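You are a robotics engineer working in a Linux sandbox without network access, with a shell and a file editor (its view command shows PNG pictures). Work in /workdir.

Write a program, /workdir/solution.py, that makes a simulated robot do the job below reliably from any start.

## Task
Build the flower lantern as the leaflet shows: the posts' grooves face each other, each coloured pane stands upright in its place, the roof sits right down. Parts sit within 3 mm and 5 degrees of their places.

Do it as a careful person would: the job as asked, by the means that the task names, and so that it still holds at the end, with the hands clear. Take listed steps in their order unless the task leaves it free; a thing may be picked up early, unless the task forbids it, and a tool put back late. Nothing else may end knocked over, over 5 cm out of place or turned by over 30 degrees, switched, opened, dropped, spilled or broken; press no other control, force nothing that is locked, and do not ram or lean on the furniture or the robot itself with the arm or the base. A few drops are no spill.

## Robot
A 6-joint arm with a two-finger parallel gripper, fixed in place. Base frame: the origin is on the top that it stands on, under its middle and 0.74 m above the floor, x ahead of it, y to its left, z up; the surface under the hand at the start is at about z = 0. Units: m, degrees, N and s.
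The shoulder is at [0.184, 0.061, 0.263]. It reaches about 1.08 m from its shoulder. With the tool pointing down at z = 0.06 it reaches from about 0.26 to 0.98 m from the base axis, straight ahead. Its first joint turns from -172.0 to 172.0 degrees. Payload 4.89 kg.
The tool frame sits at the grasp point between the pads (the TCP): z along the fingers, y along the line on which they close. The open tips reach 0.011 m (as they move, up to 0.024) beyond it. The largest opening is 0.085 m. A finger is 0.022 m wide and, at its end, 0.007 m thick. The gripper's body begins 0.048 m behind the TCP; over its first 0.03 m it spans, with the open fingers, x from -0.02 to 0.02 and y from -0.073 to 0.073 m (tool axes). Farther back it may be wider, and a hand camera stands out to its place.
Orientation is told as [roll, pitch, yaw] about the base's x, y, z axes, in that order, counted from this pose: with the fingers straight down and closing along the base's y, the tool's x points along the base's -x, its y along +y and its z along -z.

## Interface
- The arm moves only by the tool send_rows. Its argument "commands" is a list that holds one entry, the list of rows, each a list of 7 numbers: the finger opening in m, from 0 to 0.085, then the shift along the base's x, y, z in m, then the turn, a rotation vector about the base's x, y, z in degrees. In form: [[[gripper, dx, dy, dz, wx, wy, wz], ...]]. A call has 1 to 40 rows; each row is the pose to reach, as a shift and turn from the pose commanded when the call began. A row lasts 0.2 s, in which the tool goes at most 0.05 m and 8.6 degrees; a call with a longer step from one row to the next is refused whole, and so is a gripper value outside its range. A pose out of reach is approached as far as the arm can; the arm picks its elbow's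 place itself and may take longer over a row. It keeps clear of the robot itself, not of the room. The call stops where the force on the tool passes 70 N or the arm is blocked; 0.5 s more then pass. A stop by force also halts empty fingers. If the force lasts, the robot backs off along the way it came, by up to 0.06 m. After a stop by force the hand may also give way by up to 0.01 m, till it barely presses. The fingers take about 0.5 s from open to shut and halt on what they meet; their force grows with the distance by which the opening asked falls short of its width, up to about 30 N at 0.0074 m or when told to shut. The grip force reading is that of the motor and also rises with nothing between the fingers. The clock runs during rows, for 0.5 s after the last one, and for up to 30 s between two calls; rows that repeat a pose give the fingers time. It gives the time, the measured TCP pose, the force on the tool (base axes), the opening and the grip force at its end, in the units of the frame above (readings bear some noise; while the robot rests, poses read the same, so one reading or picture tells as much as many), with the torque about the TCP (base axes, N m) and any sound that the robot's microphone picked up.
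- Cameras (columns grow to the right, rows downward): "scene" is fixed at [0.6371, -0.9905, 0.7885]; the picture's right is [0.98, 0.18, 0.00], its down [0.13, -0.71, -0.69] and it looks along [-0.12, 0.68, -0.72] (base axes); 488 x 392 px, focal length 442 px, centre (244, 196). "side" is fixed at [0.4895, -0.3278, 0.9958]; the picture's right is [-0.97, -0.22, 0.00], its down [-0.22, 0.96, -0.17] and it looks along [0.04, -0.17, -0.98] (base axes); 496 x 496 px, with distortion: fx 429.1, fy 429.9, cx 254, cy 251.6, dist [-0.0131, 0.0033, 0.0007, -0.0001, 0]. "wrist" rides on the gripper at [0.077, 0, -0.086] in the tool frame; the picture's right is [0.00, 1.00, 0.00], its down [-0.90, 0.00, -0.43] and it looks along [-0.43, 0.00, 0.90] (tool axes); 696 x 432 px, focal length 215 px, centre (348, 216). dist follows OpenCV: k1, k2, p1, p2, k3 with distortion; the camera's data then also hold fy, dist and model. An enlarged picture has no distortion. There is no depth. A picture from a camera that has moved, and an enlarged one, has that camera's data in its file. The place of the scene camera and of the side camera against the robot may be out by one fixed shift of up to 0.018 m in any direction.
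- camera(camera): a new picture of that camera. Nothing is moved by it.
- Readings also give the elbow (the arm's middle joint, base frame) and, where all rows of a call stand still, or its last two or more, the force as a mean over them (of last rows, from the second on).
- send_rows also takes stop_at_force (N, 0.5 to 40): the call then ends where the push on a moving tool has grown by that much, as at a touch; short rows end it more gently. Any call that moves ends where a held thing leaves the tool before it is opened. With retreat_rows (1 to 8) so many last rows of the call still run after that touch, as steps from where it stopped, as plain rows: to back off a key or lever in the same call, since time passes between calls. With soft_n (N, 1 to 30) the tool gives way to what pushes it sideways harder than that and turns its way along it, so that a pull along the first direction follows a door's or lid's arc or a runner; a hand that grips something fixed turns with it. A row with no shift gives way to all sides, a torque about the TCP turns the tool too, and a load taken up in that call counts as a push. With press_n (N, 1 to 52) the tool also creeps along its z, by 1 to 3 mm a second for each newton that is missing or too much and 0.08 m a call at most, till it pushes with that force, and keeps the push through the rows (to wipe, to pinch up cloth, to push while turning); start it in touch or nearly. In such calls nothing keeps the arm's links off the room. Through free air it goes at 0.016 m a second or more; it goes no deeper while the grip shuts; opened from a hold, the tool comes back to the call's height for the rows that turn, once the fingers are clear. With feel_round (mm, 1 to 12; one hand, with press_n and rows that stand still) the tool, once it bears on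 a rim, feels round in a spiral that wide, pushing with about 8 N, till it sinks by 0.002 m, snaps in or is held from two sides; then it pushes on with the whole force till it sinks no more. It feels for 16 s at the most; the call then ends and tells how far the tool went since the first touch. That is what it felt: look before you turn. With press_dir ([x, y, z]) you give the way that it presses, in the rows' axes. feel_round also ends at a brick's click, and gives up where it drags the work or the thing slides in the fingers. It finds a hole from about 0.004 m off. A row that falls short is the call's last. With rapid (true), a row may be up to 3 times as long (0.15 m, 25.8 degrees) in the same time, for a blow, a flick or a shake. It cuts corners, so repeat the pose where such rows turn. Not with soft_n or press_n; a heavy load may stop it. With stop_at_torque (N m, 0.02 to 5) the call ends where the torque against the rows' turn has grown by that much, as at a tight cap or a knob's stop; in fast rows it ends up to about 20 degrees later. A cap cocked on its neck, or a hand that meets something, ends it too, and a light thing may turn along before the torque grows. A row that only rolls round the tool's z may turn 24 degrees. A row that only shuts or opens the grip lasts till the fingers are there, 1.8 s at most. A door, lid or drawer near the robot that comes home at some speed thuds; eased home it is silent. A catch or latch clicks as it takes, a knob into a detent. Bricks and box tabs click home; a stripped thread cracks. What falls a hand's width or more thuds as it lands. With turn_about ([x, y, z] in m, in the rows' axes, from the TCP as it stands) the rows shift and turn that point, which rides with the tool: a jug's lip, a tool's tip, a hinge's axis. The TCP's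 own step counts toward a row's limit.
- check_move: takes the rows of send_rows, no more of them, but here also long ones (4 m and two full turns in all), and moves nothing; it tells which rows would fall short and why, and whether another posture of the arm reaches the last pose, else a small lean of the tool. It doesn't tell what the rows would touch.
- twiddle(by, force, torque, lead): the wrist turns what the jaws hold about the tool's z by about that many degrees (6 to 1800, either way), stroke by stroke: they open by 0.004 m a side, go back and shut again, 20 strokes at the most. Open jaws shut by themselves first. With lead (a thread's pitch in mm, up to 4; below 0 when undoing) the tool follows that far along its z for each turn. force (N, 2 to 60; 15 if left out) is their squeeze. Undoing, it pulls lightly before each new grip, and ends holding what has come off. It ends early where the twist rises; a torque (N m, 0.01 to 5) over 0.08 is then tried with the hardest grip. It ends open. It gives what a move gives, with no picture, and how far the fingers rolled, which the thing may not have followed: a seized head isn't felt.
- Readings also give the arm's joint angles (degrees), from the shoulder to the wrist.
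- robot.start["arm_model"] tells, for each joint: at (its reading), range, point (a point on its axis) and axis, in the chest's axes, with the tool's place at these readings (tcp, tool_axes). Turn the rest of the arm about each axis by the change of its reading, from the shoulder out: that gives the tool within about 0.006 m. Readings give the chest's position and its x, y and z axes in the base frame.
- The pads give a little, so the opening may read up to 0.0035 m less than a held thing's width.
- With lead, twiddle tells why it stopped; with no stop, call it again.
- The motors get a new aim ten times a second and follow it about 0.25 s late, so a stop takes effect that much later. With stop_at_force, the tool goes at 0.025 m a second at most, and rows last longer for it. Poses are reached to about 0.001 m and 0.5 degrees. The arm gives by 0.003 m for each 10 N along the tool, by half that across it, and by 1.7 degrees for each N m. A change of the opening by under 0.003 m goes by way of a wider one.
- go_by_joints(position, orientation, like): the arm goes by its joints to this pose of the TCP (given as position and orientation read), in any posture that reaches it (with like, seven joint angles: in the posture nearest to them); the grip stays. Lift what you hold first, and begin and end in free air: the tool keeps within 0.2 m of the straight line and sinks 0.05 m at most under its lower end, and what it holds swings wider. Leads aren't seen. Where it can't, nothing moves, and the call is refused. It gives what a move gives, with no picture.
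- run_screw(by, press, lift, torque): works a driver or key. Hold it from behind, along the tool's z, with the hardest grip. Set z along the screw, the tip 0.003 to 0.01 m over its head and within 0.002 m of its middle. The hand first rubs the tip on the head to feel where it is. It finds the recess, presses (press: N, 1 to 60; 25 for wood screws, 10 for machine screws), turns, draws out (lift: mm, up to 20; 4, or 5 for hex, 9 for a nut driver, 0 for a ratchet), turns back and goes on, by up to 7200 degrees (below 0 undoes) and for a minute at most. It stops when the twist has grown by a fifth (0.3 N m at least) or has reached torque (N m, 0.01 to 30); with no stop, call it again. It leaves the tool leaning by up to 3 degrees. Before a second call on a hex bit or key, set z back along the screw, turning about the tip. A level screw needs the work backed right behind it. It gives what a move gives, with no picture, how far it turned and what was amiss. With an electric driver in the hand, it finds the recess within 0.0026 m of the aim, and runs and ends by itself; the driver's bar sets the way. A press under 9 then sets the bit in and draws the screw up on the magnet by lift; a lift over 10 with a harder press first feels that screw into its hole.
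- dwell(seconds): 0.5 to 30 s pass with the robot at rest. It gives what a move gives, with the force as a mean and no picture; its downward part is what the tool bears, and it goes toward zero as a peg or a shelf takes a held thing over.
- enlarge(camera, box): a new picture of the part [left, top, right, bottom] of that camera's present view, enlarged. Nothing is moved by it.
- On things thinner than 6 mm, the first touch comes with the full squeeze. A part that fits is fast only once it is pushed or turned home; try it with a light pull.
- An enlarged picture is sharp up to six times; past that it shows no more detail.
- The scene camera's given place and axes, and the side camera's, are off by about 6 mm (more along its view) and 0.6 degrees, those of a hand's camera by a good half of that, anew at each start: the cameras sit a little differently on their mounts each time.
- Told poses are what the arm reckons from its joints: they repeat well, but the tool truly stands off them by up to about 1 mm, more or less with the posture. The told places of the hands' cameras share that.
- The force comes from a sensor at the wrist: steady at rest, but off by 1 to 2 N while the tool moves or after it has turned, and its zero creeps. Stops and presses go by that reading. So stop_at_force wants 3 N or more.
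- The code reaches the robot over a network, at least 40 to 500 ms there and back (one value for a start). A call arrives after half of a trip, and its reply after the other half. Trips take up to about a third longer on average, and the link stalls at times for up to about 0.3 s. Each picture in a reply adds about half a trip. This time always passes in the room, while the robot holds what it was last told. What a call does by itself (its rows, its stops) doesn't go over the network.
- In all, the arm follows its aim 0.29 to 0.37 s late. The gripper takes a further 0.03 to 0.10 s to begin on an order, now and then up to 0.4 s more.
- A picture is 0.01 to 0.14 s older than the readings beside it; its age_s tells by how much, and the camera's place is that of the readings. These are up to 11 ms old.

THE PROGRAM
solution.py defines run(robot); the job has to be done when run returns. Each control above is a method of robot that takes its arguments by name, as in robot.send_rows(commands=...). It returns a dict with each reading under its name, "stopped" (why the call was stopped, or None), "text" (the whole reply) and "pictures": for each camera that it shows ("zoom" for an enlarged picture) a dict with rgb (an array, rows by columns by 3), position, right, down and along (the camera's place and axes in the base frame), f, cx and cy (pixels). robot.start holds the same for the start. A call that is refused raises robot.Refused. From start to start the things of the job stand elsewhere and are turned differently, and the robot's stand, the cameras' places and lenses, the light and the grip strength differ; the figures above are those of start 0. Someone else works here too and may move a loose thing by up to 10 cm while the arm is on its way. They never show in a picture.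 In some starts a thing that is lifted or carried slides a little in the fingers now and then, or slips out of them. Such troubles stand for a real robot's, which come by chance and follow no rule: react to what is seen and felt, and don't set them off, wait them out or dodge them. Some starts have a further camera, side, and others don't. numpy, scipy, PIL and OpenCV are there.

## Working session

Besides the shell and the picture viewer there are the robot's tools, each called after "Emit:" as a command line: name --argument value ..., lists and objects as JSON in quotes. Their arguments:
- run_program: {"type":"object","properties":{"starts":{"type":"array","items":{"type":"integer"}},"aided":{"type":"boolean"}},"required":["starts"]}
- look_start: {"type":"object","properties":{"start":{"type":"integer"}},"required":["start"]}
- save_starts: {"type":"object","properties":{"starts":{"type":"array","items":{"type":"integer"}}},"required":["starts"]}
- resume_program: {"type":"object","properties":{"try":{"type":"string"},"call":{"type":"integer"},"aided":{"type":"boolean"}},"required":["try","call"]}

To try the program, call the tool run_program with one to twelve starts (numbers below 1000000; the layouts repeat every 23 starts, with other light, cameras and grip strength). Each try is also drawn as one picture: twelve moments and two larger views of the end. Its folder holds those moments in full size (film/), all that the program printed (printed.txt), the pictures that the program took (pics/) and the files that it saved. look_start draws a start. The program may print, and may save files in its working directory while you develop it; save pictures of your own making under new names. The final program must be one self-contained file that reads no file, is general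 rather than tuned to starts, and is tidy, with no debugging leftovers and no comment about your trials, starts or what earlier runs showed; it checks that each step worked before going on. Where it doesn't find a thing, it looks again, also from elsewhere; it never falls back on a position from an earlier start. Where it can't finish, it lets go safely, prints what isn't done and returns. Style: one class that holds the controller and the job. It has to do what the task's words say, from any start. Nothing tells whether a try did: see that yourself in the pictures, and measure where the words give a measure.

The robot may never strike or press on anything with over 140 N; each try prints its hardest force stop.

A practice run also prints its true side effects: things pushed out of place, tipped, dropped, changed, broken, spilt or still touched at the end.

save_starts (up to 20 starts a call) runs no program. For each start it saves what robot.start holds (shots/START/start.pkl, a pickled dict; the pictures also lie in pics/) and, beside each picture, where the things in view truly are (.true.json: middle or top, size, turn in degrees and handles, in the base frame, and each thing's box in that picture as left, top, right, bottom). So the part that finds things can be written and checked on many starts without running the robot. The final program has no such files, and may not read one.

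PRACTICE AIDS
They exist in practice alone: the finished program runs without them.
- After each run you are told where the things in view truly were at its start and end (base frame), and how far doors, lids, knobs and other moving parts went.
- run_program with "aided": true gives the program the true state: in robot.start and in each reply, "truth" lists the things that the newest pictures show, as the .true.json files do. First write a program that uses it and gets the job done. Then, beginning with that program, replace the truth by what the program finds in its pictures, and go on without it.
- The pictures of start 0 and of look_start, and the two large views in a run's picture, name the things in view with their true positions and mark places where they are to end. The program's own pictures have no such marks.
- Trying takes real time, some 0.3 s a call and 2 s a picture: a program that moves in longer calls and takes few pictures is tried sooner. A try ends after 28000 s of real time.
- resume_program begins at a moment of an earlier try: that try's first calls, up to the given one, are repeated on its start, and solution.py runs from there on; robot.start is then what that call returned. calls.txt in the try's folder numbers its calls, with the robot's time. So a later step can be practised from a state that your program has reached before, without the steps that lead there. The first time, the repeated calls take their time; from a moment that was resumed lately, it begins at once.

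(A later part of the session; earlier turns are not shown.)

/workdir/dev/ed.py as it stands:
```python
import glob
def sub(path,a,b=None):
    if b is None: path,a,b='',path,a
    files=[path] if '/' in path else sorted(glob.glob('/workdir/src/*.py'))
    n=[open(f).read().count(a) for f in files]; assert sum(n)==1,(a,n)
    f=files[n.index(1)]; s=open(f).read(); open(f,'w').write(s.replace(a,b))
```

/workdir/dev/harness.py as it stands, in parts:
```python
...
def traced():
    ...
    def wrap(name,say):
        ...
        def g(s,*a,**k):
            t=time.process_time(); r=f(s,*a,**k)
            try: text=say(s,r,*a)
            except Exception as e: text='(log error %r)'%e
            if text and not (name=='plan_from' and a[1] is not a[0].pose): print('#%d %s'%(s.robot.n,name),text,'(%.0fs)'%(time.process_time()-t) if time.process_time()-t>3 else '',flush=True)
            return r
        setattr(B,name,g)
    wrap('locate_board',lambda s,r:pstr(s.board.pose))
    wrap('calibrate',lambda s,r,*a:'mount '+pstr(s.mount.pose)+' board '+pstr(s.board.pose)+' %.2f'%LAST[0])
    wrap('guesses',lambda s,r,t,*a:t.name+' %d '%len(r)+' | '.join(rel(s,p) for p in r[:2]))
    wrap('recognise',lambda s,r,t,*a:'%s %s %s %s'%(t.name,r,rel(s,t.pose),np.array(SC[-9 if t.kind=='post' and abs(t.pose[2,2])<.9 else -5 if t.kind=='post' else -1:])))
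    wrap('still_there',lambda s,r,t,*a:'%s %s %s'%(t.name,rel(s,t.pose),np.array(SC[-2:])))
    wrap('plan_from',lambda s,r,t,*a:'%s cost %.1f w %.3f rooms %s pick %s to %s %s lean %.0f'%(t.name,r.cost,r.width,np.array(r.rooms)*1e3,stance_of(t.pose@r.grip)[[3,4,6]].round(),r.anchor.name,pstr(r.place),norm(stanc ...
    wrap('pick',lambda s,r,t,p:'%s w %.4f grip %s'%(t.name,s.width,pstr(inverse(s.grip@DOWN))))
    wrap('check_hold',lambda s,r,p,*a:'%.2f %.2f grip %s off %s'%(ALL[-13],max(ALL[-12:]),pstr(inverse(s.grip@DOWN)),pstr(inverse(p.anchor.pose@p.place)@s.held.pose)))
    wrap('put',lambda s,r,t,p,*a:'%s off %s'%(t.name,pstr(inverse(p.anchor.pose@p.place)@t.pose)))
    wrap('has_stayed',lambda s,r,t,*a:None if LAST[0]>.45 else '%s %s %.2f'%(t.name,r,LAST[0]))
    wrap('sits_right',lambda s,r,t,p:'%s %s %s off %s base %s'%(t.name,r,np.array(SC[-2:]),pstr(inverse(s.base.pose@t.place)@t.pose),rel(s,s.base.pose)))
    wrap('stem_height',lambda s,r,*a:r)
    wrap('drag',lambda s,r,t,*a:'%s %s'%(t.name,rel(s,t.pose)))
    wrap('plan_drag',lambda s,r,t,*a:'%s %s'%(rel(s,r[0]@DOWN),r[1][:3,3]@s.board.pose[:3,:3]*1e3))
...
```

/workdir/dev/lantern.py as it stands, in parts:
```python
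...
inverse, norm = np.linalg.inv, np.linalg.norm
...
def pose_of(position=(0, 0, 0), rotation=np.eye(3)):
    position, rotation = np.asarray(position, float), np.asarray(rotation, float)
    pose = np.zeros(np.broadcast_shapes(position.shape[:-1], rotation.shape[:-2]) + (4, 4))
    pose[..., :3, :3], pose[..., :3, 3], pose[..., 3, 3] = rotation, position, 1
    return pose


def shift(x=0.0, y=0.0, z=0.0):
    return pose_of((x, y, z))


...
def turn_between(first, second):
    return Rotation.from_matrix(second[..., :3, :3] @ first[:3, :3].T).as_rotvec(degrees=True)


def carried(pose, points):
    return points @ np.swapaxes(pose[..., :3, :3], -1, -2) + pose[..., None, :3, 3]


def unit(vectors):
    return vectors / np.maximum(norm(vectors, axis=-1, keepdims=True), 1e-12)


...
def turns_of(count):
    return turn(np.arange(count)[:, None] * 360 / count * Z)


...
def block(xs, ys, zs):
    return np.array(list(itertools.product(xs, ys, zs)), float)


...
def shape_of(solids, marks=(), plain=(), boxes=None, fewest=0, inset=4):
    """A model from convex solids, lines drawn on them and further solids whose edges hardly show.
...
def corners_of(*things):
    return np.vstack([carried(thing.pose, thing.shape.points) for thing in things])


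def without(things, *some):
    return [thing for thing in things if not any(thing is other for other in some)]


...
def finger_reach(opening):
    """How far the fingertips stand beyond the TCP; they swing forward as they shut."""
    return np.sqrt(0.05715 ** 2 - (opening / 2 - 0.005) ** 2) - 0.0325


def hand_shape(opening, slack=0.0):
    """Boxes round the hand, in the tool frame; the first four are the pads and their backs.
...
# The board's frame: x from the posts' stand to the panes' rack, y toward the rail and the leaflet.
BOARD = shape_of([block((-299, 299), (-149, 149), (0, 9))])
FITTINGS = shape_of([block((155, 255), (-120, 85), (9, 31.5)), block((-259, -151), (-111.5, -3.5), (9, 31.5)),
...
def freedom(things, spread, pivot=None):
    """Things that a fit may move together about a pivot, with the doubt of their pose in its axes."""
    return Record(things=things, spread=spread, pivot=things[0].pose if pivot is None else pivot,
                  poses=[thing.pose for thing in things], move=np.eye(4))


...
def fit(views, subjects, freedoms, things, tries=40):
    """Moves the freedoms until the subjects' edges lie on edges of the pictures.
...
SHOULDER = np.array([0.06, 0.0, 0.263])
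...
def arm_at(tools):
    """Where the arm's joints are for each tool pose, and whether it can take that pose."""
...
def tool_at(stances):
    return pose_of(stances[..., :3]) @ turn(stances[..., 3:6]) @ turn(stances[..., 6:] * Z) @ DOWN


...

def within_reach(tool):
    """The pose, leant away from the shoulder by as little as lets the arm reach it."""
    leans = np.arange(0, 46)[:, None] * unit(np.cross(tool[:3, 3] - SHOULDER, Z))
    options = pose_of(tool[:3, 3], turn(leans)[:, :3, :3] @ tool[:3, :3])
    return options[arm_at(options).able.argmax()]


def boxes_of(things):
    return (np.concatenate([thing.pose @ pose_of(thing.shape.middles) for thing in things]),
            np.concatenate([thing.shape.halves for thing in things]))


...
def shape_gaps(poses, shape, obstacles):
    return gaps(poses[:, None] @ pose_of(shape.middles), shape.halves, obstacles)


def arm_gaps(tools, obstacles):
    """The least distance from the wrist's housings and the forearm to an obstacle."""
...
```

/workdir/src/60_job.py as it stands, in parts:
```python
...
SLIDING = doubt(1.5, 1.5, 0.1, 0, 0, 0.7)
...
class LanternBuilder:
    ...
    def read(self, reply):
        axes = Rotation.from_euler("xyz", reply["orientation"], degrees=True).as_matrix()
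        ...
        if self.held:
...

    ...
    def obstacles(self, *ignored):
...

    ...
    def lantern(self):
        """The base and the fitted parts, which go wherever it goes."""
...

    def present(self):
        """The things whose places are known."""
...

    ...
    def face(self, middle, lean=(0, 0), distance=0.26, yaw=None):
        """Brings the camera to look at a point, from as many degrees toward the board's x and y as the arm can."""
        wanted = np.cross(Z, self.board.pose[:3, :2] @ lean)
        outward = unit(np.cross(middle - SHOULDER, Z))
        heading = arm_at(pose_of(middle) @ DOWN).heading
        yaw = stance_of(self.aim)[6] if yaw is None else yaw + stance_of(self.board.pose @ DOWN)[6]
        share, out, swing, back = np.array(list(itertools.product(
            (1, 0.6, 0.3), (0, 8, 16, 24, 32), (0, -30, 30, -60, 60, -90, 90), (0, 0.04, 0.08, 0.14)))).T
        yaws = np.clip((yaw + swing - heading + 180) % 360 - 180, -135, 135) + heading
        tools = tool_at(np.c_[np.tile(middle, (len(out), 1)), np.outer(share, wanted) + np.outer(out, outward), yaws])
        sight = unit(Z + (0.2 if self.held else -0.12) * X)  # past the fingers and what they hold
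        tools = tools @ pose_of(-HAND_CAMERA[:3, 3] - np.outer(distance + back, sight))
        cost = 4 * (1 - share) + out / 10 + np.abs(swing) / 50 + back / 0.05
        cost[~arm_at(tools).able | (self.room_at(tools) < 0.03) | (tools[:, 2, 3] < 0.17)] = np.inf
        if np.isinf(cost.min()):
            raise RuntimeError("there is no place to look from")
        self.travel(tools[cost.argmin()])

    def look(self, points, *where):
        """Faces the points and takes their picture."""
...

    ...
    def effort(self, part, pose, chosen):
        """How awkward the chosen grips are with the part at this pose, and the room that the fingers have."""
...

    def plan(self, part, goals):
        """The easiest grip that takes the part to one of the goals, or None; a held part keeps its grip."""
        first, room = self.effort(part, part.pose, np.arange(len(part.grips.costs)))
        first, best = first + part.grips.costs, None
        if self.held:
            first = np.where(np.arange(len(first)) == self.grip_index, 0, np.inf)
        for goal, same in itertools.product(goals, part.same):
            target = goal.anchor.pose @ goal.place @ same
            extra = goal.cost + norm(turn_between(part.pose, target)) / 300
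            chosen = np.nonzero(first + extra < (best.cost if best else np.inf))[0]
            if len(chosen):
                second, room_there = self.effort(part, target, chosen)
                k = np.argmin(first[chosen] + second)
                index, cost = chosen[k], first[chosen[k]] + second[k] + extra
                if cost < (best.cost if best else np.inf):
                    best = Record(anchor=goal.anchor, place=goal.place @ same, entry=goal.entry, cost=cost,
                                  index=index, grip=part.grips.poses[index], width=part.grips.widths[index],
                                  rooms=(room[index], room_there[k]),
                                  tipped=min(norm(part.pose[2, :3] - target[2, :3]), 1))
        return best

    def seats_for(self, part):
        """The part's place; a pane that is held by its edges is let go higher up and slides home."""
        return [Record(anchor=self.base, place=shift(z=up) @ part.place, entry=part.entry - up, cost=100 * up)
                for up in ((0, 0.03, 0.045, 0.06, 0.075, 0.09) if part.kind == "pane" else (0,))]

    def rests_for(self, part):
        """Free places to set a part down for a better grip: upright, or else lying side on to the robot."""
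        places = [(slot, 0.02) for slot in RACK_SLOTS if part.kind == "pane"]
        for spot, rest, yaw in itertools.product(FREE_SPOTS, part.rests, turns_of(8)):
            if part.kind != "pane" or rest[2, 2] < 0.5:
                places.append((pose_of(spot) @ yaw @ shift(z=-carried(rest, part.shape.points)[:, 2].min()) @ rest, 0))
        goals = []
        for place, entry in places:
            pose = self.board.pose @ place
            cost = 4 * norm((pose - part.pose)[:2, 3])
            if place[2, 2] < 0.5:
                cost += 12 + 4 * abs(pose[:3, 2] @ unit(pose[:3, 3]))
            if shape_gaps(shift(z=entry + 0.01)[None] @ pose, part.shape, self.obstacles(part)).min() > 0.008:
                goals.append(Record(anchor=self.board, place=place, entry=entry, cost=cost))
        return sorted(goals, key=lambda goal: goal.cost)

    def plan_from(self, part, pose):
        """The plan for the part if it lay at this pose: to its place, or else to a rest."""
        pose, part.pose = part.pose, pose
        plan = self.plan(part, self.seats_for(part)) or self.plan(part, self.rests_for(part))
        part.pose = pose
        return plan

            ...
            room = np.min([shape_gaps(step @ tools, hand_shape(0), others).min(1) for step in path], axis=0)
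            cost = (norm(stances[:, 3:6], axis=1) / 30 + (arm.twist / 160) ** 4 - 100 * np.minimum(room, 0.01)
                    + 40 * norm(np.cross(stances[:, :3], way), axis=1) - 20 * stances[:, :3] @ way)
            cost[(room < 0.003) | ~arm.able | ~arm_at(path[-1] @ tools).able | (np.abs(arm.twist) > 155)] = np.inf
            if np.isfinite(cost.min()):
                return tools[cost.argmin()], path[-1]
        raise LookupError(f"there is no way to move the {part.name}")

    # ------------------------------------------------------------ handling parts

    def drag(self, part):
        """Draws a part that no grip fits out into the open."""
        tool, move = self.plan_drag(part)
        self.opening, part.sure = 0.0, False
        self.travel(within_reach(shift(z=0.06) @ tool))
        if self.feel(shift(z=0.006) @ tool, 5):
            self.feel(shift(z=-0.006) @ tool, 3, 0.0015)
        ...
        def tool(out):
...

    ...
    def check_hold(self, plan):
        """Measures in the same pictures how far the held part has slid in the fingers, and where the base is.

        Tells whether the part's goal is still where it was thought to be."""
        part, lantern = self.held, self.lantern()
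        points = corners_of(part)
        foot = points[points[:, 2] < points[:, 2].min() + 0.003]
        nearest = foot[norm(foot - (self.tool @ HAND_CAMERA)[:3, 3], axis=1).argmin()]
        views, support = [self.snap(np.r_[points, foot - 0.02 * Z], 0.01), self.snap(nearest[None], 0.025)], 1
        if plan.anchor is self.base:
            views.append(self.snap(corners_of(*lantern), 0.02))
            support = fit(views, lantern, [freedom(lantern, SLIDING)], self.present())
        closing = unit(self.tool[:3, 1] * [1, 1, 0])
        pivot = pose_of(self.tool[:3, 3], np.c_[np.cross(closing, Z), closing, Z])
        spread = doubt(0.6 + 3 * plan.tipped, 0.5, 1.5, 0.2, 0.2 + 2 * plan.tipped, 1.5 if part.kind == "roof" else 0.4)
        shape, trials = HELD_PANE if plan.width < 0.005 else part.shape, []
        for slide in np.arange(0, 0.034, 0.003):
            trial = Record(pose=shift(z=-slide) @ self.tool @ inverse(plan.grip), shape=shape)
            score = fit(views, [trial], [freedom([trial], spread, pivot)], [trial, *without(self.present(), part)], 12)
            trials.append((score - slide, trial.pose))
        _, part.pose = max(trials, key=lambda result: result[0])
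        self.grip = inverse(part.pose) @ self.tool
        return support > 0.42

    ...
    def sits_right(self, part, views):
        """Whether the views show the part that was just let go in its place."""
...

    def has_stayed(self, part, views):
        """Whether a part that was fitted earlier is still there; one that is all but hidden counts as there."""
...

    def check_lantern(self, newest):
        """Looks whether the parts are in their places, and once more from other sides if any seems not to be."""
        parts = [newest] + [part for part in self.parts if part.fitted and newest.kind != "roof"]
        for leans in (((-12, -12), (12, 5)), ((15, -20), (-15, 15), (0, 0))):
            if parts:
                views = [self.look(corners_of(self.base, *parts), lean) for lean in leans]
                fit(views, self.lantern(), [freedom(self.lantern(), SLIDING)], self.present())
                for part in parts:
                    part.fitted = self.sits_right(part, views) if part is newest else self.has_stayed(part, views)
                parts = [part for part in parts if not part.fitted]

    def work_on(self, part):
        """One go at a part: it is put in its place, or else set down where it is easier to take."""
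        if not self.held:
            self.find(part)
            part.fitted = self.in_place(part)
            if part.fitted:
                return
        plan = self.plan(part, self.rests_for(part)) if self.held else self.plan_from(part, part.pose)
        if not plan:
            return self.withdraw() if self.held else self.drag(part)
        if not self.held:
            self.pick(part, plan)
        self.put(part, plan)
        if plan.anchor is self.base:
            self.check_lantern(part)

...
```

View /tmp/a.png

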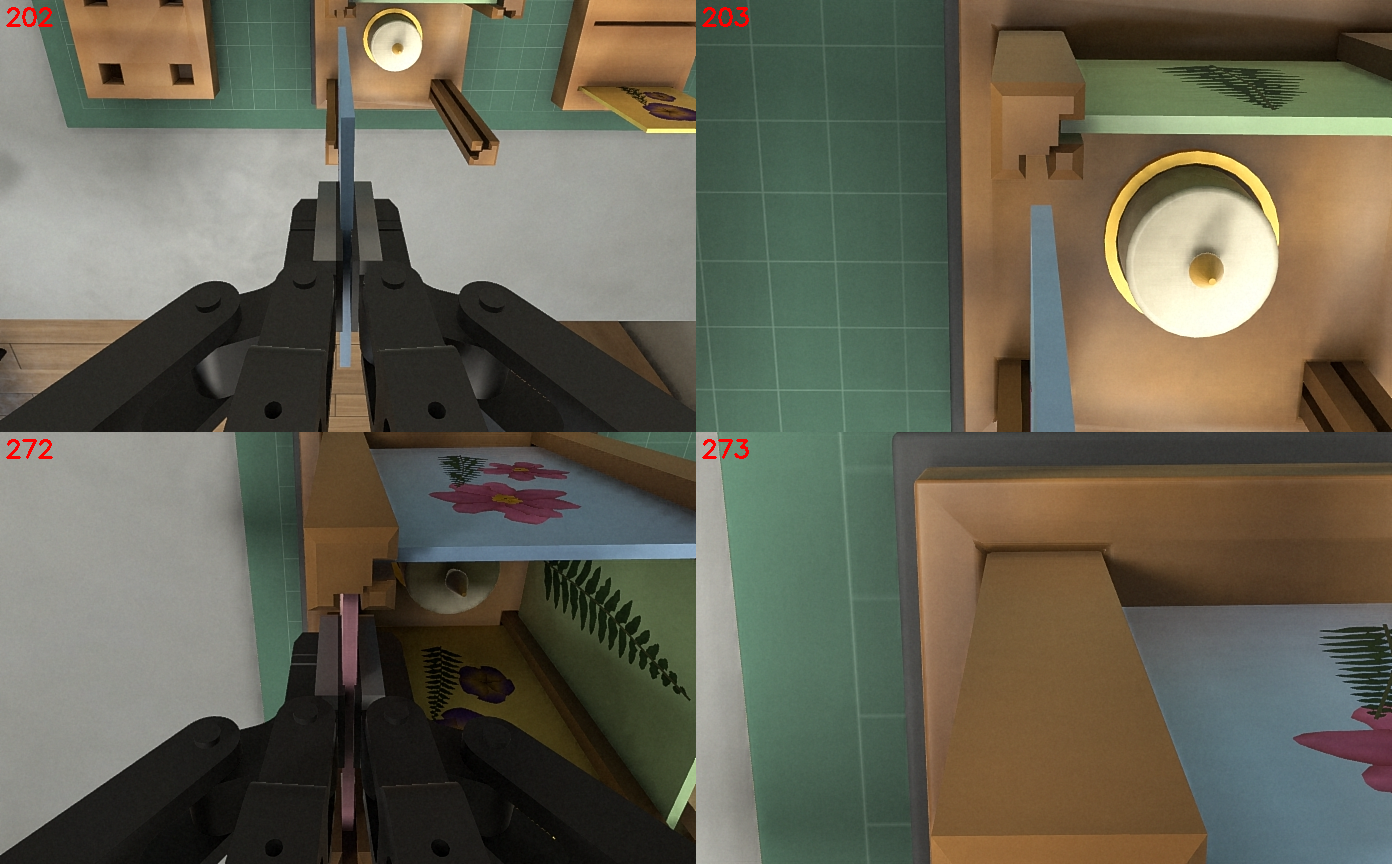

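```bash
cd /workdir && cat > /tmp/e.py <<'E'
from ed import sub
sub('''        for slide in np.arange(0, 0.034, 0.003):
            trial = Record(pose=shift(z=-slide) @ self.tool @ inverse(plan.grip), shape=shape)
            score = fit(views, [trial], [freedom([trial], spread, pivot)], [trial, *without(self.present(), part)], 12)
            trials.append((score - slide, trial.pose))
''','''        starts = [(shift(z=-slide) @ self.tool @ inverse(plan.grip), 1, -slide) for slide in np.arange(0, 0.034, 0.003)]
        if self.grip is not plan.grip:
            starts.append((part.pose, 0.35, 0.06))  # the last measurement stands unless another fits clearly better
        for pose, leeway, favour in starts:
            trial = Record(pose=pose, shape=shape)
            play = freedom([trial], leeway * spread, pivot)
            score = fit(views, [trial], [play], [trial, *without(self.present(), part)], 12)
            trials.append((score + favour, trial.pose))
''')
s=open('/workdir/src/60_job.py').read()
a=s.index('    def plan(self, part, goals):');b=s.index('    def seats_for(')
sub(s[a:b],'''    def plan(self, part, pose, goals, keep_grip=False):
        """The easiest grip that takes the part from the pose to one of the goals, or None."""
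        first, room = self.effort(part, pose, np.arange(len(part.grips.costs)))
        first, best = first + part.grips.costs, None
        if keep_grip:
            first = np.where(np.arange(len(first)) == self.grip_index, 0, np.inf)
        for goal, same in itertools.product(goals, part.same):
            target = goal.anchor.pose @ goal.place @ same
            extra = goal.cost + norm(turn_between(pose, target)) / 300
            chosen = np.nonzero(first + extra < (best.cost if best else np.inf))[0]
            if len(chosen):
                second, room_there = self.effort(part, target, chosen)
                k = np.argmin(first[chosen] + second)
                index, cost = chosen[k], first[chosen[k]] + second[k] + extra
                if cost < (best.cost if best else np.inf):
                    best = Record(goal=goal, anchor=goal.anchor, place=goal.place @ same, entry=goal.entry, cost=cost,
                                  index=index, grip=part.grips.poses[index], width=part.grips.widths[index],
                                  rooms=(room[index], room_there[k]), tipped=min(norm(pose[2, :3] - target[2, :3]), 1))
        return best

''')
sub('''    def rests_for(self, part):
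        """Free places to set a part down for a better grip: upright, or else lying side on to the robot."""''',
'''    def rests_for(self, part):
        """Free places to set a part down for a better grip: upright, or else lying side on to the robot."""''')
s=open('/workdir/src/60_job.py').read()
a=s.index('    def plan_from(self');b=s.index('    # ------------------------------------------------------------ handling parts')
sub(s[a:b],'''    def plan_move(self, part):
        """The plan that takes the part to its place, or else to a rest, if possible one from which it gets there."""
        seats, rests, detours = self.seats_for(part), self.rests_for(part), []
        if not self.held and (plan := self.plan(part, part.pose, seats)):
            return plan
        while len(detours) < 16 and (plan := self.plan(part, part.pose, rests, keep_grip=bool(self.held))):
            if self.plan(part, self.board.pose @ plan.place, seats):
                return plan
            detours.append(plan)
            rests = without(rests, plan.goal)
        return detours[part.tries % len(detours)] if detours else None

    def plan_drag(self, part):
        """The pose in which the shut fingertips bear on the part, and the shortest shift after which a grip fits."""
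        halves, hand, ground = part.shape.halves[0], hand_shape(0), (self.board, self.table)
        spots = np.unique(block(*[(-0.75, 0, 0.75)] * 3) * (halves - halves.min()), axis=0) @ part.pose[:3, :3].T
        leans = np.r_[block((-15, 0, 15), (-15, 0, 15), (0,)), np.outer((30, 40, 50, 60), outward(part.pose[:3, 3]))]
        stances = np.array([[*spot, *lean, yaw] for spot in spots for lean in leans for yaw in range(0, 360, 15)])
        top = carried(part.pose, part.shape.middles)[0] + halves.min() * Z
        tools = pose_of(top) @ tool_at(stances) @ shift(z=-finger_reach(0))
        arm, others, goals = arm_at(tools), self.obstacles(part), self.seats_for(part) + self.rests_for(part)
        able = (arm.able & (np.abs(arm.twist) < 155) & (arm_gaps(tools, others) > 0.01)
                & (shape_gaps(tools, hand, boxes_of(ground))[:, 4:].min(1) > 0))
        stances, tools, twist = stances[able], tools[able], arm.twist[able]
        snug = min(shape_gaps(part.pose[None], part.shape, others).min(), 0) - 0.004
        ways = (self.board.pose @ turns_of(24))[:, :3, 0]
        for length, way in itertools.product((0.03, 0.06, 0.09, 0.12, 0.16, 0.2) if able.any() else (), ways):
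            path = pose_of(np.linspace(0, length, 6)[:, None] * way)
            blocked = shape_gaps(path @ part.pose, part.shape, others).min() < snug
            if blocked or not all(self.plan(part, step @ part.pose, goals) for step in path[-2:]):
                continue
            room = np.min([shape_gaps(step @ tools, hand, self.obstacles(part, *ground)) for step in path], axis=(0, 2))
            cost = (norm(stances[:, 3:6], axis=1) / 30 + (twist / 160) ** 4 - 100 * np.minimum(room, 0.01)
                    + 40 * norm(np.cross(stances[:, :3], way), axis=1) - 20 * stances[:, :3] @ way)
            cost[(room < 0.003) | ~arm_at(path[-1] @ tools).able | (arm_gaps(path[-1] @ tools, others) < 0.01)] = np.inf
            if np.isfinite(cost.min()):
                return tools[cost.argmin()], path[-1]
        raise LookupError(f"there is no way to move the {part.name}")

''')
sub("        plan = self.plan(part, self.rests_for(part)) if self.held else self.plan_from(part, part.pose)\n","        plan = self.plan_move(part)\n")
sub('''def within_reach(tool):''','''def outward(point):
    """The axis about which a hand at the point leans away from the shoulder."""
    return unit(np.cross(point - SHOULDER, Z))


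def within_reach(tool):''')
sub("np.arange(0, 46)[:, None] * unit(np.cross(tool[:3, 3] - SHOULDER, Z))","np.outer(np.arange(46), outward(tool[:3, 3]))")
sub("        outward = unit(np.cross(middle - SHOULDER, Z))\n","")
sub('''        tools = tool_at(np.c_[np.tile(middle, (len(out), 1)), np.outer(share, wanted) + np.outer(out, outward), yaws])
''','''        leans = np.outer(share, wanted) + np.outer(out, outward(middle))
        tools = tool_at(np.c_[np.tile(middle, (len(out), 1)), leans, yaws])
''')
sub("BOARD = shape_of([block((-299, 299), (-149, 149), (0, 9))])","BOARD = shape_of([block((-299, 299), (-149, 149), (0, 9))], boxes=[block((-299, 299), (-149, 149), (-30, 9))])")
s=open('/workdir/src/60_job.py').read()
a=s.index('    def check_lantern(self');b=s.index('    def work_on(')
sub(s[a:b],'''    def check_lantern(self, newest):
        """Looks whether the newest part is in its place, and if so the others too; in doubt, again from other sides."""
        earlier = [part for part in self.parts if part.fitted and newest.kind != "roof"]
        for leans in (((-12, -12), (12, 5)), ((15, -20), (-15, 15), (0, 0))):
            views = [self.look(corners_of(self.base, newest, *earlier), lean) for lean in leans]
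            fit(views, self.lantern(), [freedom(self.lantern(), SLIDING)], self.present())
            newest.fitted = newest.fitted or self.sits_right(newest, views)
            if newest.fitted:
                for part in earlier:
                    part.fitted = self.has_stayed(part, views)
                earlier = [part for part in earlier if not part.fitted]
                if not earlier:
                    return

''')
E
./p /tmp/e.py; sed -i "s/wrap('plan_from'/wrap('plan_move'/; s/ and not (name=='plan_from' and a\[1\] is not a\[0\].pose)//" dev/harness.py; python build.py harness dB drops; awk 'length>120{print FILENAME": "FNR": "length}' src/*.py; grep -h -B1 "SKIP" runs/026_start3{45,47,52}/log.txt | cut -c1-120; cat dev/mkresume.py dev/resume.py
```

```text
#356 recognise pink pane True [396.6 -90.8   1.6] [90.   0.1 91.8] [0.67] 
SKIP pink pane there is no way to move the pink pane
--
green pane: it slipped out of the fingers
SKIP green pane too many tries
--
#408 recognise yellow pane True [ 383.9 -136.3    1.6] [-90.   -0.1 -68.1] [0.86] 
SKIP yellow pane there is no way to move the yellow pane
--
#298 recognise yellow pane True [ 449.  -240.3    1.6] [-90.   0.  -9.] [0.75] 
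SKIP yellow pane there is no way to move the yellow pane
"""mkresume.py RUN CALL [only names] -> dev/resume.py: state for resume_program"""
import sys,base64
from stored import *
d,n=sys.argv[1],int(sys.argv[2]);state_at(d,n)
blob=base64.b64encode(open('/tmp/st_%s_%d.pkl'%(d,n),'rb').read())
open('/workdir/dev/resume.py','w').write('''
import base64
def resumer(job):
    def stock():
        T,mp,mg,tool,aim,width=pickle.loads(base64.b64decode(%r));P={}
        job.robot.start['pictures']=job.robot.camera(camera='wrist')['pictures']
        for t in T:
            x=job.add(t['name'],t['pose'],t['colour'],None,t['kind']) if t['kind'] else [r for r in job.room if r.name==t['name']][0]
            x.pose,x.lost,x.fitted,x.haunts,x.place=t['pose'],t['lost'],t['fitted'],t['haunts'],t['place']
            if t['order']: P[t['order'][0]]=x
            if t['name']=='base': job.base=x
        job.parts=[P[k] for k in sorted(P)];job.mount=Record(pose=mp,gain=mg)
        todo=[p for p in job.parts if not p.fitted];job.parts=without(job.parts,*todo[%d:])
    job.take_stock=stock
SETUP.append(resumer)
'''%(blob,int(sys.argv[3]) if len(sys.argv)>3 else 1))

import base64
def resumer(job):
    def stock():
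        T,mp,mg,tool,aim,width=pickle.loads(base64.b64decode(b'gASVvCIAAAAAAAAoXZQofZQojARuYW1llIwFYm9hcmSUjARwb3NllIwWbnVtcHkuX2NvcmUubXVsdGlhcnJheZSMDF9yZWNvbnN0cnVjdJSTlIwFbnVtcHmUjAduZGFycmF5lJOUSwCFlEMBYpSHlFKUKEsBSwRLBIaUaAiMBWR0eXBllJOUjAJmOJSJiIeUUpQoSwOMATyUTk5OSv////9K/////0sAdJRiiUOAOtIwLSmn5j+iAefTEJrmP2UIKcTfjUk/IR+3HPEU4j/Wvm+6D5rmv3qUchIqp+Y/Bvt+VXxETL+pRP9IaT/bv6W8EuMaB1O/pnsTg+FiDz+VgfuU/v/vP0gCZvKNYyO/AAAAAAAAAAAAAAAAAAAAAAAAAAAAAAAAAAAAAAAA8D+UdJRijAZjb2xvdXKUjANtYXSUjARraW5klE6MBGxvc3SUiYwGZml0dGVklImMBmhhdW50c5RdlIwFcGxhY2WUTowFb3JkZXKUXZR1fZQoaAKMFHN0YW5kLCByYWNrIGFuZCByYWlslGgEaAdoCksAhZRoDIeUUpQoSwFLBEsEhpRoFIlDgDrSMC0pp+Y/ogHn0xCa5j9lCCnE341JPyEftxzxFOI/1r5vug+a5r96lHISKqfmPwb7flV8REy/qUT/SGk/27+lvBLjGgdTv6Z7E4PhYg8/lYH7lP7/7z9IAmbyjWMjvwAAAAAAAAAAAAAAAAAAAAAAAAAAAAAAAAAAAAAAAPA/lHSUYmgZjAR3b29klGgbTmgciWgdiWgeXZRoIE5oIV2UdX2UKGgCjAV0YWJsZZRoBGgHaApLAIWUaAyHlFKUKEsBSwRLBIaUaBSJQ4A60jAtKafmP6IB59MQmuY/ZQgpxN+NST8hH7cc8RTiP9a+b7oPmua/epRyEiqn5j8G+35VfERMv6lE/0hpP9u/pbwS4xoHU7+mexOD4WIPP5WB+5T+/+8/SAJm8o1jI78AAAAAAAAAAAAAAAAAAAAAAAAAAAAAAAAAAAAAAADwP5R0lGJoGU5oG05oHIloHYloHl2UaCBOaCFdlHV9lChoAowEd2FsbJRoBGgHaApLAIWUaAyHlFKUKEsBSwRLBIaUaBSJQ4A60jAtKafmP6IB59MQmuY/ZQgpxN+NST8hH7cc8RTiP9a+b7oPmua/epRyEiqn5j8G+35VfERMv6lE/0hpP9u/pbwS4xoHU7+mexOD4WIPP5WB+5T+/+8/SAJm8o1jI78AAAAAAAAAAAAAAAAAAAAAAAAAAAAAAAAAAAAAAADwP5R0lGJoGU5oG05oHIloHYloHl2UaCBOaCFdlHV9lChoAowHbGVhZmxldJRoBGgHaApLAIWUaAyHlFKUKEsBSwRLBIaUaBSJQ4A60jAtKafmP5uwyt1DnNo/P63aOUVF4r/i82CxkuzlP9a+b7oPmua/nhW9YOSV2j9c6Z68xlfiv3bzSAWyi9O/pbwS4xoHU79JUQtBwOPpPyNHqZ28zuI/6MdOcRIOIr8AAAAAAAAAAAAAAAAAAAAAAAAAAAAAAAAAAAAAAADwP5R0lGJoGYwFY3JlYW2UaBtOaByJaB2JaB5dlGggTmghXZR1fZQoaAKMBHBvc3SUaARoB2gKSwCFlGgMh5RSlChLAUsESwSGlGgUiUOANiBmeTSf5j8KvPw8CKLmP3DMYCtbQR4+/xA3rLrD3T8JvPw8CKLmvzQgZnk0n+Y/0aKo7CjaIj6Xpd+nFrndv4ZpMWq3HfU91R/XsNcGKL4AAAAAAADwP0wbYLhvCLg/AAAAAAAAAAAAAAAAAAAAAAAAAAAAAAAAAAAAAAAA8D+UdJRiaBloK2gbaE5oHIloHWgFjAZzY2FsYXKUk5RoEYwCYjGUiYiHlFKUKEsDjAF8lE5OTkr/////Sv////9LAHSUYkMBAZSGlFKUaB5dlChoB2gKSwCFlGgMh5RSlChLAUsESwSGlGgUiUOA3Q7W2NyWtD9Q0ag3PqjpP7c3ytwT8+I/kCJMgP5X3D/NTObDOAu3vyRf9JXRHuM/E45n1lB/6b8qs7WsEaDavzPPCe0YxO+/sHyusF4Thj9jtXt6U8e+P/rSX2DtPag/AAAAAAAAAAAAAAAAAAAAAAAAAAAAAAAAAAAAAAAA8D+UdJRiaAdoCksAhZRoDIeUUpQoSwFLBEsEhpRoFIlDgHshJ5prpuY/bviotc+a5j95zGArW0EePh6RFe7kwt0/bPiotc+a5r95ISeaa6bmP9iiqOwo2iI+NJSTg2q43b+sbpWJZeD0Pemo7ASuByi+AQAAAAAA8D/mk7eE/CW4PwAAAAAAAAAAAAAAAAAAA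AAAAAAAAAAAAAAAAAAAAPA/lHSUYmVoIGgHaApLAIWUaAyHlFKUKEsBSwRLBIaUaBSJQ4AAAAAAAADwPwAAAAAAAAAAAAAAAAAAAABqvHSTGASmvwAAAAAAAAAAAAAAAAAA8D8AAAAAAAAAAGq8dJMYBKa/AAAAAAAAAAAAAAAAAAAAAAAAAAAAAPA/ke18PzVeqj8AAAAAAAAAAAAAAAAAAAAAAAAAAAAAAAAAAAAAAADwP5R0lGJoIV2USwNhdX2UKGgCaE5oBGgHaApLAIWUaAyHlFKUKEsBSwRLBIaUaBSJQ4A1IGZ5NJ/mvwu8/DwIoua/cMxgK1tBHj7NqunqMcbiPwq8/DwIouY/MyBmeTSf5r/RoqjsKNoiPoebpiSTud2/jWkxarcd9b3VH9ew1wYoPgAAAAAAAPA/F610t28IuD8AAAAAAAAAAAAAAAAAAAAAAAAAAAAAAAAAAAAAAADwP5R0lGJoGWgraBtoTmgciWgdaF5oHl2UKGgHaApLAIWUaAyHlFKUKEsBSwRLBIaUaBSJQ4Ad5tPvgHzmv70U2ZOCxOa/gCLK5FkPAT4ScafUH5HfP74U2ZOCxOY/JObT74B85r814QPMWloFPrYccShLedi/k6W+kIei2b0kkuEIhCQLPv7//////+8/M9VKLD56sz8AAAAAAAAAAAAAAAAAAAAAAAAAAAAAAAAAAAAAAADwP5R0lGJoB2gKSwCFlGgMh5RSlChLAUsESwSGlGgUiUOAy/ANQ0Ce5r8dDYpK/KLmv3bMYCtbQR4+Xx/Z2lfF4j8cDYpK/KLmP8nwDUNAnua/2aKo7CjaIj6+TmbSx7zdvxCKszzRJfW9k3DuMLsGKD4BAAAAAADwP64XNxSBLrg/AAAAAAAAAAAAAAAAAAAAAAAAAAAAAAAAAAAAAAAA8D+UdJRiZWggaAdoCksAhZRoDIeUUpQoSwFLBEsEhpRoFIlDgAAAAAAAAPC/B1wUMyamobwAAAAAAAAAAGu8dJMYBKY/B1wUMyamoTwAAAAAAADwvwAAAAAAAAAAabx0kxgEpj8AAAAAAAAAAAAAAAAAAAAAAAAAAAAA8D+R7Xw/NV6qPwAAAAAAAAAAAAAAAAAAAAAAAAAAAAAAAAAAAAAAAPA/lHSUYmghXZRLAmF1fZQoaAJoTmgEaAdoCksAhZRoDIeUUpQoSwFLBEsEhpRoFIlDgAu8/DwIouY/NSBmeTSf5r9wzGArW0EePircUIHo0+A/MyBmeTSf5j8KvPw8CKLmP9GiqOwo2iI+bqGIvdTO4L/VH9ew1wYovpJpMWq3HfW9AAAAAAAA8D+QKX24bwi4PwAAAAAAAAAAAAAAAAAAAAAAAAAAAAAAAAAAAAAAAPA/lHSUYmgZaCtoG2hOaByJaB1oXmgeXZQoaAdoCksAhZRoDIeUUpQoSwFLBEsEhpRoFIlDgOnXLVYTuOY/tcZqDBGJ5r8P+XjjxG8APrWehF43t94/tcZqDBGJ5j/s1y1WE7jmP+5jQ0pD5Qk+ecFP+UOh3r86KI6Q7ecNvubXty1WPeu9AgAAAAAA8D+ZU3TAGiq8PwAAAAAAAAAAAAAAAAAAAAAAAAAAAAAAAAAAAAAAAPA/lHSUYmgHaApLAIWUaAyHlFKUKEsBSwRLBIaUaBSJQ4CjgbGIXZ/mPxvshzLfoea/eMxgK1tBHj7TJ1kXyNTgPxnshzLfoeY/o4GxiF2f5j/aoqjsKNoiPiW4enYBzuC/DSTCKScHKL49fHLMDwf1vQAAAAAAAPA/s3BAbd0xuD8AAAAAAAAAAAAAAAAAAAAAAAAAAAAAAAAAAAAAAADwP5R0lGJlaCBoB2gKSwCFlGgMh5RSlChLAUsESwSGlGgUiUOAAAAAAAAAsDwAAAAAAADwvwAAAAAAAAAAabx0kxgEpj8AAAAAAADwPwAAAAAAALA8AAAAAAAAAABrvHSTGASmvwAAAAAAAAAAAAAAAAAAAAAAAAAAAADwP5HtfD81Xqo/AAAAAAAAAAAAAAAAAAAAAAAAAAAAAAAAAAAAAAAA8D+UdJRiaCFdlEsBYXV9lChoAmhOaARoB2gKSwCFlGgMh5RSlChLAUsESwSGlGgUiUOACbz8PAii5r83IGZ5NJ/mP3DMYCtbQR4+Ile0vybU4D81IGZ5NJ/mvwi8/DwIoua/0aKo7CjaIj5C/nRRANXZv9Uf17DXBig+emkxarcd9T0AAAAAAADwP9KeV7dvCLg/AAAAAAAAAAAAAAAAAAAAAAAAAAAAAAAAAAAAAAAA8D+UdJRiaBloK2gbaE5oHIloHWheaB5dlChoB2gKSwCFlGgMh5RSlChLAUsESwSGlGgUiUOAQacXA/x/0T/y5flNNyTmv+JzmQ/QYeW/HyZbR8Z23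z+bn3INqkrRv+Jhrz8tGue/gUK5/npi5D84jg2MhyvYv4XMytSRiu2/AWJARWgAej+Zsc6oNJnYv45yWrQIdKU/AAAAAAAAAAAAAAAAAAAAAAAAAAAAAAAAAAAAAAAA8D+UdJRiaAdoCksAhZRoDIeUUpQoSwFLBEsEhpRoFIlDgC5xmd55suY/Rih4y7SO5r/SDa1OW0Eevhs4yBbt0eA/Qih4y7SO5r8xcZneebLmvwOWtuwo2iK+Rt6L/v7R2b/OODrTv3n0PY1uLE4PCSg+AQAAAAAA8L8XxoYbgg24PwAAAAAAAAAAAAAAAAAAAAAAAAAAAAAAAAAAAAAAAPA/lHSUYmVoIGgHaApLAIWUaAyHlFKUKEsBSwRLBIaUaBSJQ4AAAAAAAACwPAAAAAAAAPA/AAAAAAAAAABrvHSTGASmvwAAAAAAAPC/AAAAAAAAsDwAAAAAAAAAAGm8dJMYBKY/AAAAAAAAAAAAAAAAAAAAAAAAAAAAAPA/ke18PzVeqj8AAAAAAAAAAAAAAAAAAAAAAAAAAAAAAAAAAAAAAADwP5R0lGJoIV2USwRhdX2UKGgCjApncmVlbiBwYW5llGgEaAdoCksAhZRoDIeUUpQoSwFLBEsEhpRoFIlDgDYgZnk0n+Y/Crz8PAii5j9wzGArW0EePtu6T1UszeE/Cbz8PAii5r80IGZ5NJ/mP9GiqOwo2iI+lf0Lu0nH27+GaTFqtx31PdUf17DXBii+AAAAAAAA8D/seUldC824PwAAAAAAAAAAAAAAAAAAAAAAAAAAAAAAAAAAAAAAAPA/lHSUYmgZjAVncmVlbpRoG4wEcGFuZZRoHIloHWheaB5dlChoB2gKSwCFlGgMh5RSlChLAUsESwSGlGgUiUOAIWgBy7Cp5j/WRm1diJfmP/rsqanKnM090D498OMx6D/aRm1diJfmvydoAcuwqeY/BBDG9T8Owj1DsI7xwsbgv9aYw+kNc7C9Ub9WRMjY0L0EAAAAAADwP/u2de+Cu7A/AAAAAAAAAAAAAAAAAAAAAAAAAAAAAAAAAAAAAAAA8D+UdJRiaAdoCksAhZRoDIeUUpQoSwFLBEsEhpRoFIlDgNJN7ku/suY/o7k0726O5j9zzGArW0EePgB4J1ijzOE/nbk0726O5r/STe5Lv7LmP9OiqOwo2iI+dhR5bPrE27/anIRkcHf0PYIw7CEXCSi+AQAAAAAA8D+LgtIszdm4PwAAAAAAAAAAAAAAAAAAAAAAAAAAAAAAAAAAAAAAAPA/lHSUYmVoIGgHaApLAIWUaAyHlFKUKEsBSwRLBIaUaBSJQ4AAAAAAAADwPwAAAAAAAAAAAAAAAAAAAAAAAAAAAAAAAAAAAAAAAAAAAAAAAAAA8D8AAAAAAAAAAGq8dJMYBKY/AAAAAAAAAAAAAAAAAAAAAAAAAAAAAPA/gZVDi2znqz8AAAAAAAAAAAAAAAAAAAAAAAAAAAAAAAAAAAAAAADwP5R0lGJoIV2USwVhdX2UKGgCjAlibHVlIHBhbmWUaARoB2gKSwCFlGgMh5RSlChLAUsESwSGlGgUiUOAC7z8PAii5j81IGZ5NJ/mv3DMYCtbQR4+aVPRFQS23z8zIGZ5NJ/mPwq8/DwIouY/0aKo7CjaIj6dgqh8C8fbv9Uf17DXBii+kmkxarcd9b0AAAAAAADwPwgxv10Lzbg/AAAAAAAAAAAAAAAAAAAAAAAAAAAAAAAAAAAAAAAA8D+UdJRiaBmMBGJsdWWUaBtozWgciWgdaF5oHl2UKGgHaApLAIWUaAyHlFKUKEsBSwRLBIaUaBSJQ4DGXw8LTqbmP1MtyFPtmuY/FNXZTjPjyj3wl9bub7PlP08tyFPtmua/wl8PC06m5j9wlxUMvL+7PTpsM1DHROO/JaUZ97R1sr07Az3SY9DMvf///////+8/eyl2oTvAsD8AAAAAAAAAAAAAAAAAAAAAAAAAAAAAAAAAAAAAAADwP5R0lGJoB2gKSwCFlGgMh5RSlChLAUsESwSGlGgUiUOArevC+VGa5r9EP+MS6abmP3XMYCtbQR4+MFGPv3q13z9EP+MS6abmv6jrwvlRmua/06Ko7CjaIj7C14covcbbv9TEw3+8Byg+nVy3bDrc9D0BAAAAAADwP9Ot67hk2Lg/AAAAAAAAAAAAAAAAAAAAAAAAAAAAAAAAAAAAAAAA8D+UdJRiZWggaAdoCksAhZRoDIeUUpQoSwFLBEsEhpRoFIlDgAAAAAAAALA8AAAAAAAA8L8AAAAAAAAAAGq8dJMYBKa/AAAAAAAA8D8AAAAAAACwPAAAAAAAAAAAarx0kxgEZjwAAAAAAAAAAAAAAAAAAAAAAAAAAAAA8D+BlUOLbOerPwAAAAAAAAAAAAAAAAAAA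AAAAAAAAAAAAAAAAAAAAPA/lHSUYmghXZRLBmF1fZQoaAKMC3llbGxvdyBwYW5llGgEaAdoCksAhZRoDIeUUpQoSwFLBEsEhpRoFIlDgAm8/DwIoua/NyBmeTSf5j9wzGArW0EePl/9HTYNzeE/NSBmeTSf5r8IvPw8CKLmv9GiqOwo2iI+4h/aT56r37/VH9ew1wYoPnppMWq3HfU9AAAAAAAA8D9MP9xdC824PwAAAAAAAAAAAAAAAAAAAAAAAAAAAAAAAAAAAAAAAPA/lHSUYmgZjAZ5ZWxsb3eUaBtozWgciWgdaF5oHl2UKGgHaApLAIWUaAyHlFKUKEsBSwRLBIaUaBSJQ4BfTqYTkKXmP8xjj6Srm+Y/6m/TLIfIwj0n2iknlHTkP8Zjj6Srm+a/Wk6mE5Cl5j/eT35M32OpPZr6MZLwguS/FWwXOQCesb34+GeqPsPBvQAAAAAAAPA/zTqqg/G9sD8AAAAAAAAAAAAAAAAAAAAAAAAAAAAAAAAAAAAAAADwP5R0lGJoB2gKSwCFlGgMh5RSlChLAUsESwSGlGgUiUOAjfjrUe+U5r/usLN1R6zmP3TMYCtbQR4+mx5PjLbM4T/usLN1R6zmv4f461HvlOa/1KKo7CjaIj6HaR+VtqnfvwPhrXJaCCg+pv//8oqu9D0BAAAAAADwP3tVTebv2bg/AAAAAAAAAAAAAAAAAAAAAAAAAAAAAAAAAAAAAAAA8D+UdJRiZWggaAdoCksAhZRoDIeUUpQoSwFLBEsEhpRoFIlDgAAAAAAAALA8AAAAAAAA8D8AAAAAAAAAAGq8dJMYBKY/AAAAAAAA8L8AAAAAAACwPAAAAAAAAAAAarx0kxgEZjwAAAAAAAAAAAAAAAAAAAAAAAAAAAAA8D+BlUOLbOerPwAAAAAAAAAAAAAAAAAAAAAAAAAAAAAAAAAAAAAAAPA/lHSUYmghXZRLB2F1fZQoaAKMCXBpbmsgcGFuZZRoBGgHaApLAIWUaAyHlFKUKEsBSwRLBIaUaBSJQ4A1IGZ5NJ/mvwu8/DwIoua/cMxgK1tBHj5x2G3XxbXfPwq8/DwIouY/MyBmeTSf5r/RoqjsKNoiPuqkdhFgq9+/jWkxarcd9b3VH9ew1wYoPgAAAAAAAPA/ZvZRXgvNuD8AAAAAAAAAAAAAAAAAAAAAAAAAAAAAAAAAAAAAAADwP5R0lGJoGYwEcGlua5RoG2jNaByJaB1oXmgeXZQoaAdoCksAhZRoDIeUUpQoSwFLBEsEhpRoFIlDgAyWqbUOoeY/z2YnFS6g5j+K4h+Oh2jQPVabag5K8eY/z2YnFS6g5r8Mlqm1DqHmPzrX4ikvjMQ9+BM+y50H4r9am5mjVFuxvXjL7w3l3dK9AAAAAAAA8D9B6IbDj8GwPwAAAAAAAAAAAAAAAAAAAAAAAAAAAAAAAAAAAAAAAPA/lHSUYmgHaApLAIWUaAyHlFKUKEsBSwRLBIaUaBSJQ4AHt87+Mq3mP9S8sMsClOY/dMxgK1tBHj6V0SRkaLffP9G8sMsClOa/BLfO/jKt5j/ToqjsKNoiPnAxomnurN+/oAaTbLWm9D3igBtldQgovgAAAAAAAPA/FDCAtADguD8AAAAAAAAAAAAAAAAAAAAAAAAAAAAAAAAAAAAAAADwP5R0lGJlaCBoB2gKSwCFlGgMh5RSlChLAUsESwSGlGgUiUOAAAAAAAAA8L8HXBQzJqahvAAAAAAAAAAAn1OpK/lIWLwHXBQzJqahPAAAAAAAAPC/AAAAAAAAAABqvHSTGASmvwAAAAAAAAAAAAAAAAAAAAAAAAAAAADwP4GVQ4ts56s/AAAAAAAAAAAAAAAAAAAAAAAAAAAAAAAAAAAAAAAA8D+UdJRiaCFdlEsIYXV9lChoAowEYmFzZZRoBGgHaApLAIWUaAyHlFKUKEsBSwRLBIaUaBSJQ4A2IGZ5NJ/mPwq8/DwIouY/cMxgK1tBHj6QInagB9TgPwm8/DwIoua/NCBmeTSf5j/RoqjsKNoiPhIyYuZUud2/hmkxarcd9T3VH9ew1wYovgAAAAAAAPA/0tpXMKqypT8AAAAAAAAAAAAAAAAAAAAAAAAAAAAAAAAAAAAAAADwP5R0lGJoGWgraBtqOgEAAGgciWgdiWgeXZRoIE5oIV2UdX2UKGgCjARyb29mlGgEaAdoCksAhZRoDIeUUpQoSwFLBEsEhpRoFIlDgA3XGiZIguY/nCbOGsq+5r8os+5Z03pTv83Ut5RayOA/NJp0SoS+5j+bDhtjIYLmP8V0BnaKtIG/K7m07o68279+91saSJh8P4EptFZOcnU/T2W4JbD/7z80VdZlmPzLPwAAAAAAAAAAAAAAAAAAAAAAAAAAAAAAAAAAAAAAAPA/lHSUY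mgZaCtoG2pEAQAAaByIaB2JaB5dlChoB2gKSwCFlGgMh5RSlChLAUsESwSGlGgUiUOARDdc92Gk5j+SEz812pzmvz5j4hBsgcM9nGWTXeCK4D+TEz812pzmP0U3XPdhpOY/VJvbcKxB4j282ZPFmqfRv9EOOobuWeC9NLPZtJLx0r0FAAAAAADwP08+y3/R9Zc/AAAAAAAAAAAAAAAAAAAAAAAAAAAAAAAAAAAAAAAA8D+UdJRiaAdoCksAhZRoDIeUUpQoSwFLBEsEhpRoFIlDgAu8/DwIouY/NSBmeTSf5r9wzGArW0EePvUllKAH1OA/MyBmeTSf5j8KvPw8CKLmP9GiqOwo2iI+3mMX5lS53b/VH9ew1wYovpJpMWq3HfW9AAAAAAAA8D9gE3Dw5UvFPwAAAAAAAAAAAAAAAAAAAAAAAAAAAAAAAAAAAAAAAPA/lHSUYmVoIGgHaApLAIWUaAyHlFKUKEsBSwRLBIaUaBSJQ4AAAAAAAADwPwAAAAAAAAAAAAAAAAAAAAAAAAAAAAAAAAAAAAAAAAAAAAAAAAAA8D8AAAAAAAAAAAAAAAAAAAAAAAAAAAAAAAAAAAAAAAAAAAAAAAAAAPA/WDm0yHa+vz8AAAAAAAAAAAAAAAAAAAAAAAAAAAAAAAAAAAAAAADwP5R0lGJoIV2USwlhdX2UKGgCjAZjYW5kbGWUaARoB2gKSwCFlGgMh5RSlChLAUsESwSGlGgUiUOANiBmeTSf5j8KvPw8CKLmP3DMYCtbQR4+AcR5oAfU4D8JvPw8CKLmvzQgZnk0n+Y/0aKo7CjaIj6DJVnmVLndv4ZpMWq3HfU91R/XsNcGKL4AAAAAAADwP4AiOau+YK0/AAAAAAAAAAAAAAAAAAAAAAAAAAAAAAAAAAAAAAAA8D+UdJRiaBloSmgbamABAABoHIloHWheaB5dlChoB2gKSwCFlGgMh5RSlChLAUsESwSGlGgUiUOAZPgw289w5j/iQzfDCNDmP4aJRBy5Rag9W9t5ns9r2j/hQzfDCNDmv1/4MNvPcOY/yYY4d2R/hD3/GnfJXPTiv1K2trOVvJq9Xfg19LDlpL3////////vP0pbYluG+40/AAAAAAAAAAAAAAAAAAAAAAAAAAAAAAAAAAAAAAAA8D+UdJRiaAdoCksAhZRoDIeUUpQoSwFLBEsEhpRoFIlDgCNzLmn4pOY/iPFojUOc5j95zGArW0EePu/oxIEF1uA/hvFojUOc5r8kcy5p+KTmP9uiqOwo2iI+MFx6D6213b8xrNfcuez0PZ3xoh+DByi+AAAAAAAA8D9khboJQ7OtPwAAAAAAAAAAAAAAAAAAAAAAAAAAAAAAAAAAAAAAAPA/lHSUYmVoIGgHaApLAIWUaAyHlFKUKEsBSwRLBIaUaBSJQ4AAAAAAAADwPwAAAAAAAAAAAAAAAAAAAAAAAAAAAAAAAAAAAAAAAAAAAAAAAAAA8D8AAAAAAAAAAAAAAAAAAAAAAAAAAAAAAAAAAAAAAAAAAAAAAAAAAPA/uB6F61G4jj8AAAAAAAAAAAAAAAAAAAAAAAAAAAAAAAAAAAAAAADwP5R0lGJoIV2USwBhdWVoB2gKSwCFlGgMh5RSlChLAUsESwSGlGgUiUOAOvsThPb/7z9z037sL65mvzh2X5tTPlO/4OCoZGV9O79RHHIwHL1mP0YM6uTQ/+8/fj6Aawr9eD9C/HHOEFhfvxxLj1Vf91I/83QzKG4Aeb/utdWG1//vP9+y3hzjkV+/AAAAAAAAAAAAAAAAAAAAAAAAAAAAAAAAAAAAAAAA8D+UdJRiaAdoCksAhZRoDIeUUpQoSwFLA4WUaBSJQxjRRRdddNHvP7oFirG2f+8/UVBQUFBQ8D+UdJRiaAdoCksAhZRoDIeUUpQoSwFLBEsEhpRoFIlDgP5I53TVvua/HuO3oTyC5j+r1DMv17BTP7wFEhQ/xuA/OPXtniyC5j/X0dkkr77mP75mKsULTXk/HOviNhrA27+xonE1bZhsP4UJmsZFcnU/Gizzedb/77/IBz2bVZ/TPwAAAAAAAAAAAAAAAAAAAAAAAAAAAAAAAAAAAAAAAPA/lHSUYmgHaApLAIWUaAyHlFKUKEsBSwRLBIaUaBSJQ4DNuQwd0J7mv8/7D4tsouY/bC5wz6LzmDwaWLSkdMjgP8/7D4tsouY/zbkMHdCe5j/ZEuiDnveYvLtQTO1Attu/BlwUMyamobwAAAAAAAAAAP///////++/z69MfXqf0z8AAAAAAAAAAAAAAAAAAAAAAAAAAAAAAAAAAAAAAADwP5R0lGJHP6bwBo24usd0lC4='));P={}
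        job.robot.start['pictures']=job.robot.camera(camera='wrist')['pictures']
        for t in T:
            x=job.add(t['name'],t['pose'],t['colour'],None,t['kind']) if t['kind'] else [r for r in job.room if r.name==t['name']][0]
            x.pose,x.lost,x.fitted,x.haunts,x.place=t['pose'],t['lost'],t['fitted'],t['haunts'],t['place']
            if t['order']: P[t['order'][0]]=x
            if t['name']=='base': job.base=x
        job.parts=[P[k] for k in sorted(P)];job.mount=Record(pose=mp,gain=mg)
        todo=[p for p in job.parts if not p.fitted];job.parts=without(job.parts,*todo[1:])
    job.take_stock=stock
SETUP.append(resumer)
```

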